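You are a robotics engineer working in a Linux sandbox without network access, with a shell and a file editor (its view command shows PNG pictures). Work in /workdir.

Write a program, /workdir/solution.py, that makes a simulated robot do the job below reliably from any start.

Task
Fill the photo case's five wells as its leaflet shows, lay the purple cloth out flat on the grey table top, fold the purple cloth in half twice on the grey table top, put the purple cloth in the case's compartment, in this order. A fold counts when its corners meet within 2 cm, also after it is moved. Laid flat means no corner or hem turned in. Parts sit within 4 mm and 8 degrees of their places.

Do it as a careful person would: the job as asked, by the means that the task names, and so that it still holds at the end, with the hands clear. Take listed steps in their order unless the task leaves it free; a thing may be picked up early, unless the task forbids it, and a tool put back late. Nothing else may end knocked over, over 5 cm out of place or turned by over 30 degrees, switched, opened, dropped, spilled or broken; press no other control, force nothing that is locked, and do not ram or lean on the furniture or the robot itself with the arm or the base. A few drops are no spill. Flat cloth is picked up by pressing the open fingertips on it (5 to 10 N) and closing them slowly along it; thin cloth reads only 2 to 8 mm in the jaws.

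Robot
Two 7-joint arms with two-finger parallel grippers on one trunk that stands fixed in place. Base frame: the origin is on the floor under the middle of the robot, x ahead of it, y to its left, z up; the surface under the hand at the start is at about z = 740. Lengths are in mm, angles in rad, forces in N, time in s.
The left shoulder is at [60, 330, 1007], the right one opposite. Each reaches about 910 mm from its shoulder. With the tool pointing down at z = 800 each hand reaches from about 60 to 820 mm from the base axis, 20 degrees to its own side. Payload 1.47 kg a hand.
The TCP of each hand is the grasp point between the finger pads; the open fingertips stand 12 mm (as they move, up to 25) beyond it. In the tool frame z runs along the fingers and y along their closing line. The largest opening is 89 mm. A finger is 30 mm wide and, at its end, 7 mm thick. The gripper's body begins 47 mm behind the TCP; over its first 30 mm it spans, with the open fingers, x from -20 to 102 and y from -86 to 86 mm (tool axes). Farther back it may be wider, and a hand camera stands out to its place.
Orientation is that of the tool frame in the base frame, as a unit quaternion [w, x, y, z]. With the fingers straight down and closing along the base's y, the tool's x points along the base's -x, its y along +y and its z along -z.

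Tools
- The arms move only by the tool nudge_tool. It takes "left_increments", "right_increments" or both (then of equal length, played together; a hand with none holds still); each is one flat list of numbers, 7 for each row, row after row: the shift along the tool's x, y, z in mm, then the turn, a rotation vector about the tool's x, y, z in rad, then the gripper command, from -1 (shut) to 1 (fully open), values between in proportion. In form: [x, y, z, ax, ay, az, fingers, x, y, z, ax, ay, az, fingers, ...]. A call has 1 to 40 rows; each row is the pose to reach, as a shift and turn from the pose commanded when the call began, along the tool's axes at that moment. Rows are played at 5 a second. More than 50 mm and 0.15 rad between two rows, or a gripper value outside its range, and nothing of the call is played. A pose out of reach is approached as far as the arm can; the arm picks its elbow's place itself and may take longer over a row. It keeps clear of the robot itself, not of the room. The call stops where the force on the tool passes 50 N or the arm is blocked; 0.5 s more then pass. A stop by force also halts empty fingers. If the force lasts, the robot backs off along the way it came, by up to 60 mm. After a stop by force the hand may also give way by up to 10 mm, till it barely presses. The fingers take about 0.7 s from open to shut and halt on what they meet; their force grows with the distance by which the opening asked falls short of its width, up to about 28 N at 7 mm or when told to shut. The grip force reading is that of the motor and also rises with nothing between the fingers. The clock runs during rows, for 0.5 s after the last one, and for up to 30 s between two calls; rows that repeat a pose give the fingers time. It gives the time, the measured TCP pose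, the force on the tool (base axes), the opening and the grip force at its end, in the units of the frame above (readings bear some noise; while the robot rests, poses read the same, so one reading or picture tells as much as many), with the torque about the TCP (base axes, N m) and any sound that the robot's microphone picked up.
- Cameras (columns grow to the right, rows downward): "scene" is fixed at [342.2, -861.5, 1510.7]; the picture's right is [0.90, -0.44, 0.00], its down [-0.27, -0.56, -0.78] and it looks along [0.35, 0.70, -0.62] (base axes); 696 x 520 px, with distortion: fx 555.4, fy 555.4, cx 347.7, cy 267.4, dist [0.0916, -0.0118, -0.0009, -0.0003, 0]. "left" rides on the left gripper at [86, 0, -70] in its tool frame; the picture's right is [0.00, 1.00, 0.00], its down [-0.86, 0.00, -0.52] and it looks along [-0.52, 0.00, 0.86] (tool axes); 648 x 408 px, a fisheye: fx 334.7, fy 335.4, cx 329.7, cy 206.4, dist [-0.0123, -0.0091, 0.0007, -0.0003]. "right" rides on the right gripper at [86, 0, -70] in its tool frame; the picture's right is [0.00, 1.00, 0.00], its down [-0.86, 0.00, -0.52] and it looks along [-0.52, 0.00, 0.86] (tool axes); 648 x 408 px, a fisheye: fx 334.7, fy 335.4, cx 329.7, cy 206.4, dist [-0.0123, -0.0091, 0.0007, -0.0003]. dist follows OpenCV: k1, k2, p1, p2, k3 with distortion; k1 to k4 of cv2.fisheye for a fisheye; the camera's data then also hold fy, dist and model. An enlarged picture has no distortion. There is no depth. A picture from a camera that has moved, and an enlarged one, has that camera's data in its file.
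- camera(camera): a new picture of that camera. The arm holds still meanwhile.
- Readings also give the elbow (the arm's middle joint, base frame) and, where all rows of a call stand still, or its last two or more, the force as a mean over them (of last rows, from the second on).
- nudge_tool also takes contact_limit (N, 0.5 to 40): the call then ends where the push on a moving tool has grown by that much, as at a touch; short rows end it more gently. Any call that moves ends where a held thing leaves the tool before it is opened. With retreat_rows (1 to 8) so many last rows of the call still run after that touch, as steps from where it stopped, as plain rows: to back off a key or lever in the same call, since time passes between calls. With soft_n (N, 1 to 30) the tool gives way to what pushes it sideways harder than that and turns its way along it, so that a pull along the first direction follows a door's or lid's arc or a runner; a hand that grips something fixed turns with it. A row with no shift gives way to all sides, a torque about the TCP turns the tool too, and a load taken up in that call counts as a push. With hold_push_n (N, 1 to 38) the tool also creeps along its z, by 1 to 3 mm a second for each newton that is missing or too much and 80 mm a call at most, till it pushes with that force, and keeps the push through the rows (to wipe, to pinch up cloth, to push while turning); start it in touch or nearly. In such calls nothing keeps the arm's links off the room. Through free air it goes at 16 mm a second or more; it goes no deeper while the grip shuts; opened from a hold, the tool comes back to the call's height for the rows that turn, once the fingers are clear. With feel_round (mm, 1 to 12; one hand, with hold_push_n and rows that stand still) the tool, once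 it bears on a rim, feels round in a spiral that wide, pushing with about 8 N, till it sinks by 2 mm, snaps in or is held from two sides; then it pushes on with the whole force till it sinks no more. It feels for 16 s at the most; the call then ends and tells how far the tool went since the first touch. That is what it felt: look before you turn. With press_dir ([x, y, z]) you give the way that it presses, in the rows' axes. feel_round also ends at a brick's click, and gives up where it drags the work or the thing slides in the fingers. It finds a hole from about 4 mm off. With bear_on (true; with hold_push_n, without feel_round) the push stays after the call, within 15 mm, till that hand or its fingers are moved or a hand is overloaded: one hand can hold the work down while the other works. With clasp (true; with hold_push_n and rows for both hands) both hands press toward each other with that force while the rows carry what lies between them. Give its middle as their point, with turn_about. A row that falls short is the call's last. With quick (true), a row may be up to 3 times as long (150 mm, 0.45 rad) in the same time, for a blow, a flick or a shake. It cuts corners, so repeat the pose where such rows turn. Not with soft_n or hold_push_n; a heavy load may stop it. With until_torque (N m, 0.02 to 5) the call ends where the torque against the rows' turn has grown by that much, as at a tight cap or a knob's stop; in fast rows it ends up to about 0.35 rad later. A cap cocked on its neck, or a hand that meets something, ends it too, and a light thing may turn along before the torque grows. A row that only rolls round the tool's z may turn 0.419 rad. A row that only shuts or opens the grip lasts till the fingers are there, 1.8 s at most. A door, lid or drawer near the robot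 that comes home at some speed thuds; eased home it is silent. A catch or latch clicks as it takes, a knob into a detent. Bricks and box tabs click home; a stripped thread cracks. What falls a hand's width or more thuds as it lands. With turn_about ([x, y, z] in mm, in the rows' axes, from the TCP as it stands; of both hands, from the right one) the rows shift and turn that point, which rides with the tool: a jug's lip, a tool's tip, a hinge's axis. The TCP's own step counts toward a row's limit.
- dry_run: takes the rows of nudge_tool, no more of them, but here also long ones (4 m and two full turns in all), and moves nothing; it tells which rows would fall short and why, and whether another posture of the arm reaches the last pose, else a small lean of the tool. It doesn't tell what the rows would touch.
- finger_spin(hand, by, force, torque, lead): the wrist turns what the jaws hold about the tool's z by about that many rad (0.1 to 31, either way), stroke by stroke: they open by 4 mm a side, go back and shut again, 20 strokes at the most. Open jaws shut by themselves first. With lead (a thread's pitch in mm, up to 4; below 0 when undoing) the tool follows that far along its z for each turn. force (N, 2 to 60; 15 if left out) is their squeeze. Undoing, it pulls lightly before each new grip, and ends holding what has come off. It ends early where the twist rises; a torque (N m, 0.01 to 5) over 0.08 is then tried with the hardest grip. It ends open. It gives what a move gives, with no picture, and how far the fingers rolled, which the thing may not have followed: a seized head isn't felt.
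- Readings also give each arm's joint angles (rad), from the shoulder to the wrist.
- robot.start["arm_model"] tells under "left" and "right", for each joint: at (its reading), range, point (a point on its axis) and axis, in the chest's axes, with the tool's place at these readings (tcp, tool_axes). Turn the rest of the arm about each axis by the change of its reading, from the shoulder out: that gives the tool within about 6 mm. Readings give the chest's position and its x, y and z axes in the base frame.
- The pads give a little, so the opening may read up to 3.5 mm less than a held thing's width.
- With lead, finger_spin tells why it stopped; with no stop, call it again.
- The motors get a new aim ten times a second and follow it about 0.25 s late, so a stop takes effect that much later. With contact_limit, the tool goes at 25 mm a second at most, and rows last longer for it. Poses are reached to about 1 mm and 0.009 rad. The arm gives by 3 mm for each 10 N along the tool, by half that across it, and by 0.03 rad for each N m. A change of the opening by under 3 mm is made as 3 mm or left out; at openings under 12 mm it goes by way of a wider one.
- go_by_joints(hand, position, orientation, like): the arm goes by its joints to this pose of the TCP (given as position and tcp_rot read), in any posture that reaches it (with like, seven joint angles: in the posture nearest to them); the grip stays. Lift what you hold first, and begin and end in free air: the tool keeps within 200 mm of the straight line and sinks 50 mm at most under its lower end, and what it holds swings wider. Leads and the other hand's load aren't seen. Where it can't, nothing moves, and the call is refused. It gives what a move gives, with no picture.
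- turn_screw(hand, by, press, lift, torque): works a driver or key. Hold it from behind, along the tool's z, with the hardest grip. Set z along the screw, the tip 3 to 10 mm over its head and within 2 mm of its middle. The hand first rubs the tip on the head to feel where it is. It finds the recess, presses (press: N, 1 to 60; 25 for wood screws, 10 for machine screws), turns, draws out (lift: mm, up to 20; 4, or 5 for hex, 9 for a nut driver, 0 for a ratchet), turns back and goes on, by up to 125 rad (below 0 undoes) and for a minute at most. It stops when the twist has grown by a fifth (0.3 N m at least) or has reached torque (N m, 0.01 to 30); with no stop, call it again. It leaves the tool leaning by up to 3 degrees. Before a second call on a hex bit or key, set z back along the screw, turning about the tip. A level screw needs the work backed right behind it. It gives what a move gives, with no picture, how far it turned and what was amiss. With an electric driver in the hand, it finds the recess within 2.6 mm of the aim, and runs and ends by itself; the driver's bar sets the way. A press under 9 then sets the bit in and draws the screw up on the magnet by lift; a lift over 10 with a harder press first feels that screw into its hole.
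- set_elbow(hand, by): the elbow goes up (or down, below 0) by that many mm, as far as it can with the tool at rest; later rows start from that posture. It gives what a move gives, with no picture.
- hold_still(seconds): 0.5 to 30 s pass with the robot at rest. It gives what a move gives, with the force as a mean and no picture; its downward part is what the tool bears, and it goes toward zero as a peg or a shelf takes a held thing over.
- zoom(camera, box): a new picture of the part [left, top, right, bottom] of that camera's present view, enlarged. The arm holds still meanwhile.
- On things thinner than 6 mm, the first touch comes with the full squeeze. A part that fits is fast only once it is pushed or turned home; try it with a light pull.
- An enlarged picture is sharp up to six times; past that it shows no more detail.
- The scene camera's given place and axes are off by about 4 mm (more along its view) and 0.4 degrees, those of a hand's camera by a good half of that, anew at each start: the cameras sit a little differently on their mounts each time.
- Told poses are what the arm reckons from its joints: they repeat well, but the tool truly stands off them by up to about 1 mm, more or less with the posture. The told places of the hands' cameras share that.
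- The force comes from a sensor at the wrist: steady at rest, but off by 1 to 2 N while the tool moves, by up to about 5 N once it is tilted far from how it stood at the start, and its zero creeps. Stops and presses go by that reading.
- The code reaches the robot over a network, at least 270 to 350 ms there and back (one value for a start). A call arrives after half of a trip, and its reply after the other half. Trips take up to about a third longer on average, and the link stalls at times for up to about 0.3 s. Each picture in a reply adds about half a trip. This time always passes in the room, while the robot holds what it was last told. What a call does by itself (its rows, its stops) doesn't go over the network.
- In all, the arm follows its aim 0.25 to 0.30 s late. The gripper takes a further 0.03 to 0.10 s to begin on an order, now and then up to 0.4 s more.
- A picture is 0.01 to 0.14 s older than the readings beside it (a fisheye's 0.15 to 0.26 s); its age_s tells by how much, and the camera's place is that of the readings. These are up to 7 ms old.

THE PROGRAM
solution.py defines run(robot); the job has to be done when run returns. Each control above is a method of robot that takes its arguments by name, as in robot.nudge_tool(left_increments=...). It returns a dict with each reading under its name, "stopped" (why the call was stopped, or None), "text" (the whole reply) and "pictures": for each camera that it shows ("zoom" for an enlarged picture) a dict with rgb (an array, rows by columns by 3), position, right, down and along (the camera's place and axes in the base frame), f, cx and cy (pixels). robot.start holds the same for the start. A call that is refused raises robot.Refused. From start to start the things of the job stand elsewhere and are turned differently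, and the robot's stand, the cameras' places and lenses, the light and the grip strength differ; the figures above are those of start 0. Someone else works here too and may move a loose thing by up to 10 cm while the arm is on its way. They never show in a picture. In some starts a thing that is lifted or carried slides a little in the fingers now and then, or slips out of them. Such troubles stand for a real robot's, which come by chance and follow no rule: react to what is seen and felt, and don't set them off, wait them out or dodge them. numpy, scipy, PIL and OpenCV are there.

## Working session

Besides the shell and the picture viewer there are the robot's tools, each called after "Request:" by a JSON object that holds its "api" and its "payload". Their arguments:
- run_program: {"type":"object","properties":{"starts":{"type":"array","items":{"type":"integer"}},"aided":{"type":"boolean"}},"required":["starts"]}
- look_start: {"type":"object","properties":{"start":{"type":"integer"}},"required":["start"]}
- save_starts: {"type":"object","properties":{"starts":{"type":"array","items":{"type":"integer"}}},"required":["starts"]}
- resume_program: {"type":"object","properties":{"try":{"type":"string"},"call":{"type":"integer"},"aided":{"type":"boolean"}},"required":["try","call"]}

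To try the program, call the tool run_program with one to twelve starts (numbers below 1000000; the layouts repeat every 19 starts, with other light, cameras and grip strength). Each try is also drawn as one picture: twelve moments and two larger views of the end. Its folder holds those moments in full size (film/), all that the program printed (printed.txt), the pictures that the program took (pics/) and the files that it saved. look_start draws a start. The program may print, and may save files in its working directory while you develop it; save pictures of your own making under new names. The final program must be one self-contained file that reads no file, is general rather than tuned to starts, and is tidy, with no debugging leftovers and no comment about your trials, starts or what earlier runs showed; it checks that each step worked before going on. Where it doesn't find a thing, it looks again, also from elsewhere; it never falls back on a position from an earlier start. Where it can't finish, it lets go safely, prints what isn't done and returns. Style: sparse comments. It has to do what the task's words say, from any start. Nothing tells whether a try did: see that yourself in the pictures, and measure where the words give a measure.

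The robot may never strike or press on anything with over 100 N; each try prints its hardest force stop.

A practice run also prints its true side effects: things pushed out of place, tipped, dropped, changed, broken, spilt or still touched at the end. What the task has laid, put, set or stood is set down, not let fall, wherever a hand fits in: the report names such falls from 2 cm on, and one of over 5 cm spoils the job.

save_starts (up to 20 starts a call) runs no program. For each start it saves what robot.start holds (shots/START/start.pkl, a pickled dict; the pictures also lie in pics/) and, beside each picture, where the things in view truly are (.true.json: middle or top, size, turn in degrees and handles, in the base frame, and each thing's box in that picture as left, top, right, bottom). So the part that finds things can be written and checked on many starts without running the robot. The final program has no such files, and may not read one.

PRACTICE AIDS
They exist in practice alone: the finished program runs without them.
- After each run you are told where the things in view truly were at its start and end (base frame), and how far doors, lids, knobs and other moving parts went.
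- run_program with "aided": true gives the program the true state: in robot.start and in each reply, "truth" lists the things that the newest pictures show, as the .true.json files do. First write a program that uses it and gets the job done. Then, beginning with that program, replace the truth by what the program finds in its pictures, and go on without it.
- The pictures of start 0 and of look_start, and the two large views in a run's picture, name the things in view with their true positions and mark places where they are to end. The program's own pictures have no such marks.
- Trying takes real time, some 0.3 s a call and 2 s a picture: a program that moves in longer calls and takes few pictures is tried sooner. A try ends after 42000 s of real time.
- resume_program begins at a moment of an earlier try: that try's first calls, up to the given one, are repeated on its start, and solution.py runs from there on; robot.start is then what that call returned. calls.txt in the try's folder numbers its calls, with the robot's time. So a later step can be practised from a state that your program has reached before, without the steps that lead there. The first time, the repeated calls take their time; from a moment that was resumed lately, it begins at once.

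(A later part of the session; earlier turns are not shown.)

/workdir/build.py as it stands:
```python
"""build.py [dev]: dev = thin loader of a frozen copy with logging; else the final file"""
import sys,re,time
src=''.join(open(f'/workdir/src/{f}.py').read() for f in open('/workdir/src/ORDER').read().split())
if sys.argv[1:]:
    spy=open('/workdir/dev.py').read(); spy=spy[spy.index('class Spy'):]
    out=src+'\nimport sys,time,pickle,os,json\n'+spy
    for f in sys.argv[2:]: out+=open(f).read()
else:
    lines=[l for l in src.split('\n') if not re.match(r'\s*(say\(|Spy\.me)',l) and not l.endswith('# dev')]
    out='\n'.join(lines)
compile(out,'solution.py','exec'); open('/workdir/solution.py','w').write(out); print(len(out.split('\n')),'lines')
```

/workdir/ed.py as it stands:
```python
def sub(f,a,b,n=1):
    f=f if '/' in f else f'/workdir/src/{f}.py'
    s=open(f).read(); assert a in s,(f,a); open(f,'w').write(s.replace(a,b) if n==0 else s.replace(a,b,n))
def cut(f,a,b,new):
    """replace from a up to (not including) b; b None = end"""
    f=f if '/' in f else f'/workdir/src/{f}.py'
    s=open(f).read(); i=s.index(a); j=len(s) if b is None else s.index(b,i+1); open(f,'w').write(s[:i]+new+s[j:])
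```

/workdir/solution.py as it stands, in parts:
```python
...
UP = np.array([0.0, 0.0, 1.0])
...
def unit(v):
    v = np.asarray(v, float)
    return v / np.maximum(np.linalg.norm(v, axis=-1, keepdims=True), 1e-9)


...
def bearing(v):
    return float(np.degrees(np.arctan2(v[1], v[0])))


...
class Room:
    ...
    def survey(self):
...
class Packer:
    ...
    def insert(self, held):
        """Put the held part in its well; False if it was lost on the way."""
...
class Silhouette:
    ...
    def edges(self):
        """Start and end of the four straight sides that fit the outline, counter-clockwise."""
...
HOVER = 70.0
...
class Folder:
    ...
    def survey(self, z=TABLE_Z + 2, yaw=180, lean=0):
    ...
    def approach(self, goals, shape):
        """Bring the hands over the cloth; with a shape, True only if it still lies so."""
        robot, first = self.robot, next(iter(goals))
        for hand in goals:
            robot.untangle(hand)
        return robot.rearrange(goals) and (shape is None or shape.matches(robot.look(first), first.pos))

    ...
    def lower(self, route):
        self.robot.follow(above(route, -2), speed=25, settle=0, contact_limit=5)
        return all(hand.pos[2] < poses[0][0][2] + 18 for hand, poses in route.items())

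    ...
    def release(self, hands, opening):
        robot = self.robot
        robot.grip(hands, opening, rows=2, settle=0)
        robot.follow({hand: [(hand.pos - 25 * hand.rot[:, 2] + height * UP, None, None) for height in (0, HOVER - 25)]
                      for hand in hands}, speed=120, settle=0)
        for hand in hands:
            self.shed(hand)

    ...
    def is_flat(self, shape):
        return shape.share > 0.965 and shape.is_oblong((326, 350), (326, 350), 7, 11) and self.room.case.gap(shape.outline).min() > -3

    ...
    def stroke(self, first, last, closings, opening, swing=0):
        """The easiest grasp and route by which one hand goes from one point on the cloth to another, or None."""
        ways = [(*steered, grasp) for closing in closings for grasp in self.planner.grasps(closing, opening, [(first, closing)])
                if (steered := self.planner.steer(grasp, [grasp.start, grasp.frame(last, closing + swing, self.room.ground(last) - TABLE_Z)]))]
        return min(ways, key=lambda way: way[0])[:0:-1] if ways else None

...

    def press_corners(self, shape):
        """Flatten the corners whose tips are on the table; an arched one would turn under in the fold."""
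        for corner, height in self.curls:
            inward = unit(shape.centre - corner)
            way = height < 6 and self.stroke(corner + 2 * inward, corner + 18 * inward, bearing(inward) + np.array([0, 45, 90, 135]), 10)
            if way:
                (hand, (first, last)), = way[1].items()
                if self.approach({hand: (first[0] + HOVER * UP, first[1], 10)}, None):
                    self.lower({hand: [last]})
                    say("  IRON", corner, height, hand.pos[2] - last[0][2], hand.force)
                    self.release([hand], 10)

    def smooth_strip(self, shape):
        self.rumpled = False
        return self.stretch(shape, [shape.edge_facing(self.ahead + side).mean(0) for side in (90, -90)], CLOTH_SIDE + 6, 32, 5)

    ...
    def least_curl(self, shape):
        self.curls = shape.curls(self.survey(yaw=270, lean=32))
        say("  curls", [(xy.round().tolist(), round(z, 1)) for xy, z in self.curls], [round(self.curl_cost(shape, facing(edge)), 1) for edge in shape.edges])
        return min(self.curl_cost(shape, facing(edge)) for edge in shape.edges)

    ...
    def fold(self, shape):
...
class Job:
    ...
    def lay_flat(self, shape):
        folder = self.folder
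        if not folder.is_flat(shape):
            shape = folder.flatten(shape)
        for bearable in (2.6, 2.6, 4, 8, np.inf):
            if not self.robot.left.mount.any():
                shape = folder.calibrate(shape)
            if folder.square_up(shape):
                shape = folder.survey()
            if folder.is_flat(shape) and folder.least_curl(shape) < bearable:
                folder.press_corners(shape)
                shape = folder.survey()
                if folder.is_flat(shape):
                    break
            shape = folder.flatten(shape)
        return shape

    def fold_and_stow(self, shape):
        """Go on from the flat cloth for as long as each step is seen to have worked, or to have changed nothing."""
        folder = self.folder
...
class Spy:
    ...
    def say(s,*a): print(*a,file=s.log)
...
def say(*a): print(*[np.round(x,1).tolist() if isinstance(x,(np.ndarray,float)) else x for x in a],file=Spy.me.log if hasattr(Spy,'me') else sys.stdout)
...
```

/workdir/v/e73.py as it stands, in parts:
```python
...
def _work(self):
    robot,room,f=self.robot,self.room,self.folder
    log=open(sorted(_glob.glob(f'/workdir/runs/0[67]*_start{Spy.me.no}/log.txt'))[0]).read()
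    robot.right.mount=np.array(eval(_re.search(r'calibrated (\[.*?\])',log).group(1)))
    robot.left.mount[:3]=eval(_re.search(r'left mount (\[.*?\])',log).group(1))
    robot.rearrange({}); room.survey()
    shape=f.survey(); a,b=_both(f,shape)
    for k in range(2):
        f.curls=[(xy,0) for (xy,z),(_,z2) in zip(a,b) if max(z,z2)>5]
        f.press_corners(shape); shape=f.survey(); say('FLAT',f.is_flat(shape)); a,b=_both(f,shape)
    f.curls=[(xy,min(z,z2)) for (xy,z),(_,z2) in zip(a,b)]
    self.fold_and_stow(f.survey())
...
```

```bash
cd /workdir && cp -r src v/src_074 && cat > v/p89.py <<'EOF'
import sys; sys.path.insert(0,'/workdir')
from ed import *
cut('cloth','    def press_corners(','    def smooth_strip(','''    def press_corners(self, shape):
        """Flatten the corners; a curled or arched one would turn under in the fold."""
        for corner in shape.edges[:, 0]:
            inward = unit(shape.centre - corner)
            way = self.stroke(corner + 2 * inward, corner + 18 * inward, bearing(inward) + np.array([0, 45, 90, 135]), 10)
            if way:
                (hand, (first, last)), = way[1].items()
                if self.approach({hand: (first[0] + HOVER * UP, first[1], 10)}, None):
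                    self.lower({hand: [last]})
                    say("  IRON", corner, hand.pos[2] - last[0][2], hand.force)
                    self.release([hand], 10)

''')
sub('main','''            if folder.is_flat(shape) and folder.least_curl(shape) < bearable:
                folder.press_corners(shape)
                shape = folder.survey()
                if folder.is_flat(shape):
                    break
''','''            if folder.is_flat(shape):
                curl = folder.least_curl(shape)
                folder.press_corners(shape)
                shape = folder.survey()
                if folder.is_flat(shape) and (curl < bearable or folder.least_curl(shape) < bearable):
                    break
''')
EOF
python3 v/p89.py && cat v/e73.py; python3 build.py && cp solution.py v/final_075.py && sed -n 1,520p solution.py
```

```text
import re as _re,glob as _glob
def _true(): return np.array(Spy.me.truth['purple cloth']['own_corners'])
def _both(f,shape):
    a=shape.curls(f.survey(yaw=270,lean=32)); b=shape.curls(f.survey(yaw=90,lean=32)); C=_true()
    T=np.array([C[np.linalg.norm(C[:,:2]-xy,axis=1).argmin()] for xy,_ in a]); F=np.array([xy for xy,_ in a]); off=np.median(F-T[:,:2],0)
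    say('  BOTH',[(xy.round().tolist(),round(z),round(z2),'true',round(t[2]-741),'short',round((xy-off-t[:2])@unit(xy-shape.centre)),'depth',round(float(shape.depth(xy)))) for (xy,z),(_,z2),t in zip(a,b,T)])
    return a,b
def _work(self):
    robot,room,f=self.robot,self.room,self.folder
    log=open(sorted(_glob.glob(f'/workdir/runs/0[67]*_start{Spy.me.no}/log.txt'))[0]).read()
    robot.right.mount=np.array(eval(_re.search(r'calibrated (\[.*?\])',log).group(1)))
    robot.left.mount[:3]=eval(_re.search(r'left mount (\[.*?\])',log).group(1))
    robot.rearrange({}); room.survey()
    shape=f.survey(); a,b=_both(f,shape)
    for k in range(2):
        f.curls=[(xy,0) for (xy,z),(_,z2) in zip(a,b) if max(z,z2)>5]
        f.press_corners(shape); shape=f.survey(); say('FLAT',f.is_flat(shape)); a,b=_both(f,shape)
    f.curls=[(xy,min(z,z2)) for (xy,z),(_,z2) in zip(a,b)]
    self.fold_and_stow(f.survey())
Job.work=_work
2381 lines
from contextlib import suppress
from functools import cache, cached_property
from itertools import cycle, islice, permutations, product

import cv2
import numpy as np
from scipy import ndimage
from scipy.interpolate import BPoly
from scipy.spatial import ConvexHull
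from scipy.spatial.transform import Rotation

TABLE_Z = 740.0
UP = np.array([0.0, 0.0, 1.0])
MAX_OPENING = 89.0
CAMERA_IN_TOOL = np.array([86.0, 0.0, -70.0])
CAMERA_PITCH = 31.1
GRIPPER_BODY = np.array([[[-24, -52, -90], [24, 52, -47]], [[-58, -20, -123], [-24, 20, -85]],
                         [[-37, -52, -160], [37, 52, -90]], [[-45, -55, -270], [45, 55, -160]],
                         [[74, -14, -101], [110, 14, -68]]], float)


class GiveUp(Exception):
    """A step cannot be finished."""


# ---------------------------------------------------------------- geometry

def norm(v):
    return float(np.linalg.norm(v))


def unit(v):
    v = np.asarray(v, float)
    return v / np.maximum(np.linalg.norm(v, axis=-1, keepdims=True), 1e-9)


def dot(a, b):
    return (a * b).sum(-1)


def ramp(value, zero, one):
    return np.clip((value - zero) / (one - zero), 0, 1)


def at(xy, z):
    xy = np.asarray(xy, float)[..., :2]
    return np.concatenate([xy, np.broadcast_to(z, xy.shape[:-1])[..., None]], -1)


def heading(degrees):
    a = np.radians(degrees)
    return np.stack([np.cos(a), np.sin(a)], -1)


def bearing(v):
    return float(np.degrees(np.arctan2(v[1], v[0])))


def wrap(degrees):
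    return (degrees + 180.0) % 360.0 - 180.0


def left_of(v):
    return np.array([-v[1], v[0]])


def turn(axis, degrees):
    return Rotation.from_rotvec(unit(axis) * np.radians(degrees)).as_matrix()


def angle_between(a, b):
    return float(np.degrees(np.arccos(np.clip(unit(a) @ unit(b), -1, 1))))


def lattice(low, high, step):
    """Points of a grid, x along its columns."""
    return np.dstack(np.meshgrid(np.arange(low[0], high[0], step), np.arange(low[1], high[1], step))).astype(float)


def tool_axes(yaw, pitch=0.0, roll=0.0):
    """Fingers down, the camera facing `yaw`; pitch swings the fingertips toward that heading."""
    return turn(UP, yaw) @ np.diag([-1.0, 1.0, -1.0]) @ turn([0, 1, 0], -pitch) @ turn([0, 0, 1], roll)


def tip_length(opening):
    """How far the fingertips stand beyond the TCP; the linkage pushes them out as it shuts."""
    return np.sqrt(55.0 ** 2 - (opening / 2 - 8) ** 2) - 29.5


def upper_side(rot):
    """The way from the lower finger to the upper one; nil if they stand about level."""
    return np.sign(rot[2, 1]) * (abs(rot[2, 1]) > 0.25) * rot[:, 1]


def finger_blocks(opening):
    """Pads and links as (low corner, high corner) in the tool's axes."""
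    blocks = np.array([[[-15.5, 0, -41], [15.5, 7, 0]], [[-8, 7, -41], [8, 14, -12]],
                       [[-15, 0, -65], [15, 21, -41]], [[-8, 15, -100], [8, 50, -60]]]) + [0, opening / 2, tip_length(opening)]
    return [*blocks, *np.sort(blocks * [1, -1, 1], axis=1)]


def skin(blocks, step):
    """Points over the faces of blocks."""
    points = []
    for low, high in blocks:
        grid = np.stack(np.meshgrid(*[np.linspace(a, b, int(np.ceil((b - a) / step)) + 1) for a, b in zip(low, high)]), -1)
        points.append(grid[((grid == low) | (grid == high)).any(-1)])
    return np.vstack(points)


@cache
def gripper_points(opening):
    return np.vstack([skin(finger_blocks(opening), 11), skin(GRIPPER_BODY, 24)])


class Prism:
    """The convex hull of some points on the table, up to a height."""

    def __init__(self, points, top):
        self.sides, self.top = ConvexHull(points).equations, top

    def gap(self, points):
        return (np.asarray(points, float)[..., :2] @ self.sides[:, :2].T + self.sides[:, 2]).max(-1)

    def distance(self, points):
        side, above = self.gap(points), points[..., 2] - self.top
        return np.hypot(np.maximum(side, 0), np.maximum(above, 0)) + np.minimum(np.maximum(side, above), 0)


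class Box(Prism):
    """An upright box standing on the table; `yaw` is the heading of its length."""

    def __init__(self, centre, yaw, length, width, top=TABLE_Z):
        self.centre, self.yaw, self.top = np.array(centre[:2], float), yaw, top
        self.half = np.array([length, width]) / 2
        self.axes = np.array([heading(yaw), heading(yaw + 90)])

    def point(self, local):
        return self.centre + np.asarray(local, float) @ self.axes

    def local(self, points):
        return (np.asarray(points, float)[..., :2] - self.centre) @ self.axes.T

    def corners(self):
        return self.point(self.half * [[1, 1], [-1, 1], [-1, -1], [1, -1]])

    def outline(self, per_side=16):
        corners, steps = self.corners(), np.arange(per_side)[:, None, None] / per_side
        return (corners + steps * (np.roll(corners, -1, 0) - corners)).reshape(-1, 2)

    def gap(self, points):
        """Distance from the footprint, negative inside it."""
        over = np.abs(self.local(points)) - self.half
        return np.linalg.norm(np.maximum(over, 0), axis=-1) + np.minimum(over.max(-1), 0)


# ---------------------------------------------------------------- cameras

class View:
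    """A picture with its camera model."""

    def __init__(self, picture, tool=None, mount=None, cast=(0, 0, 0)):
        self.rgb = np.ascontiguousarray(picture["rgb"], np.uint8)
        self.size = np.array(self.rgb.shape[1::-1])
        self.cast = cast
        self.told_origin = np.array(picture["position"], float)
        axes = np.array([picture["right"], picture["down"], picture["along"]], float).T
        u, _, vt = np.linalg.svd(axes)
        self.told_axes = u @ vt
        self.focal = np.array([picture["f"], picture.get("fy", picture["f"])], float)
        self.centre = np.array([picture["cx"], picture["cy"]], float)
        self.model = picture.get("model")
        self.dist = np.array(picture.get("dist", np.zeros(5)), float)
        self.tool = tool
        self.remount(mount)

    def remount(self, mount):
        self.origin, self.axes = self.told_origin, self.told_axes
        if mount is not None and self.tool is not None:
            tool_rot = self.tool[1]
            self.origin = self.told_origin + tool_rot @ mount[:3]
            self.axes = Rotation.from_rotvec(tool_rot @ mount[3:] / 1000).as_matrix() @ self.told_axes

    @cached_property
    def raw_tone(self):
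        red, green, blue = cv2.split(np.log((cv2.GaussianBlur(self.rgb.astype(np.float32), (0, 0), 0.8) + 8) / 160))
        tone = cv2.merge([red - green, green - blue, (red + green + blue) / 3])
        for block in [*finger_blocks(self.tool[2]), GRIPPER_BODY[0]] if self.tool else []:
            points = self.tool[0] + skin([block + [[-1], [1]]], 15) @ self.tool[1].T
            hull = cv2.convexHull(np.int32(np.clip(self.project(points), -9999, 9999)))
            cv2.fillConvexPoly(tone, hull, (np.nan,) * 3)
        return tone

    def tone_at(self, pixels):
        """Logs of red over green, green over blue and brightness; NaN outside the picture and on the gripper."""
        flat = np.asarray(pixels, np.float32).reshape(-1, 2)
        rows = np.zeros((len(flat) // 1024 + 1, 1024, 2), np.float32)
        rows.reshape(-1, 2)[:len(flat)] = np.clip(flat, -9, 9999)
        tone = cv2.remap(self.raw_tone, rows, None, cv2.INTER_LINEAR, borderValue=(np.nan,) * 3)
        return tone.reshape(-1, 3)[:len(flat)].reshape(np.shape(pixels)[:-1] + (3,)) - np.float32(self.cast)

    def tone(self, points):
        return self.tone_at(self.project(points))

    def _spread(self, theta):
        k, t2 = self.dist, theta * theta
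        return 1 + t2 * (k[0] + t2 * (k[1] + t2 * (k[2] + t2 * k[3])))

    def _distort(self, xy):
        k1, k2, p1, p2, k3 = self.dist
        x, y = xy[..., 0], xy[..., 1]
        r2 = np.minimum(x * x + y * y, 1.5)
        gain = 1 + r2 * (k1 + r2 * (k2 + r2 * k3))
        return np.stack([x * gain + 2 * p1 * x * y + p2 * (r2 + 2 * x * x),
                         y * gain + p1 * (r2 + 2 * y * y) + 2 * p2 * x * y], -1)

    def project(self, points):
        local = (np.asarray(points, float) - self.origin) @ self.axes
        if self.model == "fisheye":
            radius = np.maximum(np.hypot(local[..., 0], local[..., 1]), 1e-9)
            theta = np.minimum(np.arctan2(radius, local[..., 2]), 1.6)
            xy = local[..., :2] * (theta * self._spread(theta) / radius)[..., None]
        else:
            xy = local[..., :2] / np.maximum(local[..., 2:], 1e-3)
            if self.model is not None:
                xy = self._distort(xy)
        return xy * self.focal + self.centre

    def rays(self, pixels):
        seen = (np.asarray(pixels, float) - self.centre) / self.focal
        if self.model == "fisheye":
            radius = np.maximum(np.linalg.norm(seen, axis=-1, keepdims=True), 1e-9)
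            theta = radius
            for _ in range(8):
                theta = radius / self._spread(theta)
            local = np.concatenate([seen / radius * np.sin(theta), np.cos(theta)], -1)
        else:
            xy = seen
            if self.model is not None:
                for _ in range(8):
                    xy = xy + seen - self._distort(xy)
            local = np.concatenate([xy, np.ones_like(xy[..., :1])], -1)
        world = local @ self.axes.T
        return world / np.linalg.norm(world, axis=-1, keepdims=True)

    def on_plane(self, pixels, z):
        ray = self.rays(pixels)
        return self.origin + ray * (z - self.origin[2]) / np.minimum(ray[..., 2:], -1e-3)


def largest_blob(mask):
    labels, count = ndimage.label(mask)
    return labels == 1 + np.argmax(np.bincount(labels.ravel())[1:]) if count else mask > 0


def disc(radius):
    return cv2.getStructuringElement(cv2.MORPH_ELLIPSE, (2 * radius + 1, 2 * radius + 1))


# ---------------------------------------------------------------- motion

UPPER_ARM, FOREARM, WRIST = (52.5, 293.0), (77.5, 342.5), (76.0, 246.0)
TOOL_BALLS = np.array([[0, 0, 5, 18], [0, 35, -55, 30], [0, -35, -55, 30], [0, 25, -120, 42], [0, -25, -120, 42], [-35, 0, -104, 22],
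                       [92, 0, -85, 24], [55, 0, -95, 22], [0, 0, -180, 55], [0, 0, -240, 55]], float)


class Posture:
    """An arm with its elbow straight up, for one pose of the tool or a stack of them."""

    def __init__(self, hand, position, rot):
        self.shoulder, self.position, self.rot = hand.shoulder, np.asarray(position, float), rot
        upper, fore, along = np.hypot(*UPPER_ARM), np.hypot(*FOREARM), rot[..., 2]
        back = self.position - WRIST[1] * along - hand.shoulder
        hinge = unit(np.cross(UP, back))
        for _ in range(6):
            self.wrist = back + WRIST[0] * unit(np.cross(hinge, along))
            out, length = unit(at(self.wrist, 0)), np.linalg.norm(self.wrist, axis=-1)
            slope = np.arccos(self.wrist[..., 2] / length)
            lift, drop = (np.arccos(np.clip((a * a + length ** 2 - b * b) / (2 * a * length), -1, 1))
                          for a, b in ((upper, fore), (fore, upper)))
            tilt = slope + drop + np.arctan2(*FOREARM)
            self.forearm = at(out * np.sin(tilt)[..., None], np.cos(tilt))
            before, hinge = hinge, unit(np.cross(self.forearm, along))
        self.elbow = upper * at(out * np.sin(slope - lift)[..., None], np.cos(slope - lift))
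        level, lean = np.cross(UP, out), slope - lift - np.arctan2(*UPPER_ARM)
        twist = np.arctan2(dot(np.cross(level, hinge), self.forearm), dot(level, hinge))
        bend = np.arccos(np.clip(dot(self.forearm, along), -1, 1))
        self.roll = np.arctan2(-dot(hinge, rot[..., 0]), -dot(hinge, rot[..., 1]))
        self.joints = np.stack([hand.sense * np.arctan2(out[..., 1], out[..., 0]), lean, 0 * lean, tilt - lean,
                                hand.sense * twist, bend, hand.sense * self.roll], -1)
        # Radians to spare before a joint's end or a singularity.
        self.ease = np.min([2.9 - np.abs(self.roll), bend - 0.2, 2.45 - bend, 1.9 - np.abs(twist),
                            tilt - lean - 0.75, 3.12 - tilt + lean, 100 * dot(before, hinge) - 99], axis=0)

    @cached_property
    def balls(self):
        """Rows of centre and radius that cover the arm: the gripper first, the upper arm last."""
        arm = [(self.wrist - reach * self.forearm, 60) for reach in range(0, 301, 60)]
        arm += [(self.elbow * share, 75) for share in (1, 0.66, 0.33, 0)]
        return np.vstack([np.c_[self.position + TOOL_BALLS[:, :3] @ self.rot.T, TOOL_BALLS[:, 3]],
                          [np.r_[self.shoulder + centre, radius] for centre, radius in arm]])


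def ball_gap(first, second):
    return float((np.linalg.norm(first[:, None, :3] - second[:, :3], axis=2) - first[:, 3:] - second[:, 3]).min())


class Hand:
    def __init__(self, side, start):
        self.side = side
        model = start["arm_model"][side]
        self.shoulder, self.sense = np.add(model["point"][0], start["chest position"]), np.sign(model["axis"][0][2])
        self.mount, self.cast = np.zeros(6), np.zeros(3)
        self.lens = start["pictures"][side]
        self.read(start)
        self.opening = self.width

    def read(self, reply):
        w, x, y, z = reply[self.side + "_tcp_rot"]
        self.rot = Rotation.from_quat([x, y, z, w]).as_matrix()
        self.pos = np.array(reply[self.side + "_position"], float)
        self.width = float(reply[self.side + "_width"])
        self.elbow = np.array(reply[self.side + "_elbow"], float) - self.shoulder
        self.joints = np.array(reply[self.side + "_joint angles"], float)
        self.roll = self.sense * self.joints[6]

    def reaches(self, position, rot, spare=0.0):
        return Posture(self, position, rot).ease > spare

    def viewpoint(self):
        """The camera as it stands now, for aiming; it holds no present picture."""
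        axes = self.rot @ turn([0, 1, 0], -CAMERA_PITCH)
        return View(dict(self.lens, position=self.pos + self.rot @ CAMERA_IN_TOOL,
                         right=axes[:, 1], down=-axes[:, 0], along=axes[:, 2]))

    def view(self, picture):
        return View(picture, (self.pos, self.rot, self.width), self.mount, self.cast)

    def yaw(self):
        return bearing(self.rot[:, 1]) - 90

    def twist(self, pose=None):
        """The yaw of a pose or of the present one, counted from the arm's own bearing and kept off the wrist's stop."""
        position, rot, *_ = pose or (self.pos, self.rot)
        return np.clip((bearing(rot[:, 1]) - 90 - bearing(position - self.shoulder)) % 360, 60, 300)

    def fingertips(self):
        return self.pos + tip_length(20) * self.rot[:, 2]

    def rest(self, pose=None):
        return self.shoulder + [310, 100 * np.sign(self.shoulder[1]), 25], tool_axes(self.twist(pose)), None

    def vantage(self, target, distance, yaw, pitch=0, off=22):
        """A pose near that yaw in which the camera sees the target, `off` degrees from the fingers' line."""
        axis = at(left_of(self.shoulder - target), 0)
        ways = product((0, 15, -15, 30, -30, 45), range(-180, 180, 20))
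        for lean, swerve in sorted(ways, key=lambda way: 3 * abs(way[0]) + abs(way[1])):
            rot = turn(axis, lean) @ tool_axes(yaw + swerve, pitch)
            posture = Posture(self, target - rot @ (CAMERA_IN_TOOL + distance * turn([0, 1, 0], -off)[:, 2]), rot)
            if posture.ease > 0 and norm(posture.wrist[:2]) > 190:
                return posture.position, rot
        raise GiveUp(f"the {self.side} hand cannot get a view of {np.round(target)}")

    def turn_between(self, roll_now, rot_from, position, rot_to):
        """Split a turn into a swing of the tool's z and the roll that stays off the wrist's stop."""
        axis = np.cross(rot_from[:, 2], rot_to[:, 2])
        swing = unit(axis) * np.arctan2(norm(axis), rot_from[:, 2] @ rot_to[:, 2])
        swung = Rotation.from_rotvec(swing).as_matrix() @ rot_from
        roll = np.arctan2(rot_to[:, 0] @ swung[:, 1], rot_to[:, 0] @ swung[:, 0])
        if abs(roll) > 0.15:
            roll += 2 * np.pi * np.round((Posture(self, position, rot_to).roll - roll_now - roll) / (2 * np.pi))
        return swing, roll, roll_now + roll


class Robot:
    """Moves and pictures in the base frame."""

    def __init__(self, api):
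        self.api, self.stopped = api, None
        self.left, self.right = self.hands = Hand("left", api.start), Hand("right", api.start)

    def note(self, reply):
        self.left.read(reply)
        self.right.read(reply)
        self.stopped = reply["stopped"]

    def play(self, tracks, **options):
        """Play rows of (position, axes, opening) per hand; False if a call was cut short."""
        count = len(next(iter(tracks.values())))
        first = last = 0
        while last < count:
            rows, last = {hand: [] for hand in tracks}, first
            while last < min(count, first + 40):
                steps = {hand: np.r_[hand.rot.T @ (track[last][0] - hand.pos),
                                     Rotation.from_matrix(hand.rot.T @ track[last][1]).as_rotvec(),
                                     np.clip(2 * track[last][2] / MAX_OPENING - 1, -1, 1)]
                         for hand, track in tracks.items()}
                if max(norm(step[3:6]) for step in steps.values()) > 2.9:
                    break
                for hand, step in steps.items():
                    rows[hand] += np.round(step, 5).tolist()
                last += 1
            self.note(self.api.nudge_tool(**{hand.side + "_increments": rows[hand] for hand in rows}, **options))
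            aims = {hand: track[last - 1] for hand, track in tracks.items()}
            for hand, aim in aims.items():
                hand.opening = aim[2]
            if self.stopped or any(norm(hand.pos - aim[0]) > 16 or norm(hand.rot - aim[1]) > 0.2 for hand, aim in aims.items()):
                return False
            first = last - 1
        return True

    def rows(self, paths, speed=240.0, spin=0.72):
        """Rows that take hands together through waypoints (position, axes, opening); None keeps a value."""
        tracks = {hand: [] for hand in paths}
        state = {hand: (hand.pos, hand.rot, hand.opening, hand.roll) for hand in paths}
        for index in range(len(next(iter(paths.values())))):
            legs, count = {}, 1
            for hand, path in paths.items():
                pos, rot, opening, wrist = state[hand]
                goal = [old if new is None else new for old, new in zip(state[hand], path[index])]
                shift = np.asarray(goal[0], float) - pos
                swing, roll, wrist = hand.turn_between(wrist, rot, pos + shift, goal[1])
                legs[hand] = (pos, shift, rot, swing, roll, opening, goal[2] - opening)
                state[hand] = (pos + shift, goal[1], goal[2], wrist)
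                count = max(count, int(np.ceil(5 * max(norm(shift) / speed, np.hypot(norm(swing), roll) / spin))))
            for hand, (pos, shift, rot, swing, roll, opening, spread) in legs.items():
                for s in np.arange(1, count + 1) / count:
                    axes = Rotation.from_rotvec(swing * s).as_matrix() @ rot @ turn(UP, np.degrees(roll * s))
                    tracks[hand].append((pos + shift * s, axes, opening + spread * s))
        return tracks

    def follow(self, paths, speed=240.0, settle=1, **options):
        return self.play({hand: track + track[-1:] * settle for hand, track in self.rows(paths, speed).items()}, **options)

    def rearrange(self, goals, again=True):
        """Take hands to their goals and an idle one to rest, in the order that keeps the arms apart."""
        def nearest(paths):
            balls = [[Posture(hand, *row[:2]).balls for row in track] for hand, track in self.rows(paths).items()]
            return round(min(30, *map(ball_gap, *balls)) / 3)

        stay, goals = (None, None, None), {hand: goals.get(hand) or hand.rest() for hand in self.hands}
        orders = [{hand: [goals[hand]] for hand in self.hands}]
        orders += [{first: [goals[first], stay], second: [stay, goals[second]]} for first, second in (self.hands, self.hands[::-1])]
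        orders += [{hand: [hand.rest(), hand.rest(goals[hand]), *path] for hand, path in order.items()} for order in orders]
        if self.follow(max(orders, key=nearest)):
            return True
        for hand in 2 * self.hands:
            if again and norm(hand.pos - hand.rest()[0]) > 20:
                self.move(hand, at(hand.pos, max(hand.pos[2], TABLE_Z + 180)))
                self.swing_to(hand, *hand.rest()[:2])
        return again and self.rearrange(goals, False)

    def move(self, hand, position=None, rot=None, opening=None, **options):
        return self.follow({hand: [(position, rot, opening)]}, **options)

    def travel(self, hand, position, rot, opening=None, floor=TABLE_Z + 130):
        """Go there by way of a height at which the hand clears what is on the table; if the arm falls short, by way of its rest."""
        def go():
            path = [(at(hand.pos, floor), None, None)] if hand.pos[2] < floor - 1 else []
            if position[2] < floor:
                path.append((at(position, floor), rot, opening))
            return self.follow({hand: path + [(position, rot, opening)]})

        if not go() and not self.stopped:
            if not self.follow({hand: [hand.rest()]}):
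                self.swing_to(hand, *hand.rest()[:2])
            self.swing_to(hand, at(position, max(position[2], TABLE_Z + 200)), rot)
            go()

    def swing_to(self, hand, position, rot):
        """Go by the joints to that pose with the elbow up, if there is a way."""
        x, y, z, w = Rotation.from_matrix(rot).as_quat()
        with suppress(self.api.Refused):
            self.note(self.api.go_by_joints(hand=hand.side, position=position.tolist(), orientation=[w, x, y, z],
                                            like=Posture(hand, position, rot).joints.tolist()))

    def untangle(self, hand):
        """In free air, bring an elbow that has drifted round back to the top."""
        upright = Posture(hand, hand.pos, hand.rot)
        with suppress(self.api.Refused):
            if norm(hand.elbow - upright.elbow) > 80:
                self.note(self.api.set_elbow(hand=hand.side, by=float(max(upright.elbow[2] - hand.elbow[2], 10))))
        if norm(hand.elbow - upright.elbow) > 110 or abs(hand.joints[2]) > 1.0:
            self.swing_to(hand, upright.position, upright.rot)

    def grip(self, hands, opening, rows=1, settle=1, **options):
        """Open or shut; of jaws held aslant the lower finger stays in its place."""
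        tracks = {}
        for hand in hands:
            widths = np.interp(range(1, rows + settle + 1), (0, rows), (hand.opening, opening))
            tracks[hand] = [(hand.pos + upper_side(hand.rot) * (max(width, 4) - max(hand.opening, 4)) / 2, hand.rot, width)
                            for width in widths]
        return self.play(tracks, **options)

    def look(self, hand, bare=False):
        """A wide picture; unless bare, the gripper is masked in it."""
        picture = self.api.camera(camera=hand.side)["pictures"][hand.side]
        return View(picture, cast=hand.cast) if bare else hand.view(picture)

    def zoom(self, hand, centre, radius):
        """An enlarged picture of the ball of that radius round `centre`."""
        aim = hand.viewpoint()
        pixels, size = aim.project(centre + radius * heading(np.arange(0, 360, 45)) @ aim.axes[:, :2].T), aim.size
        low = np.clip(pixels.min(0), 0, size - 40)
        box = np.r_[low, np.clip(pixels.max(0), low + 39, size - 1)]
        picture = self.api.zoom(camera=hand.side, box=np.round(box).tolist())["pictures"]["zoom"]
        return hand.view(picture)


# ---------------------------------------------------------------- colours and edges

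def near(value, middle, half_width):
    return ramp(np.abs(value - middle), 1.5 * half_width, 0.5 * half_width)


COLOURS = {
    "orange": lambda rg, gb, light: ramp(rg + gb, 0.58, 0.7) * ramp(rg, 0.08, 0.16),
    "wood": lambda rg, gb, light: near(rg, 0.17, 0.08) * near(gb, 0.29, 0.13),
    "foam": lambda rg, gb, light: near(rg, 0, 0.08) * near(gb, -0.05, 0.08) * ramp(light, -0.15, -0.4),
    "purple": lambda rg, gb, light: ramp(gb, -0.12, -0.28) * ramp(rg, 0.02, 0.1),
```

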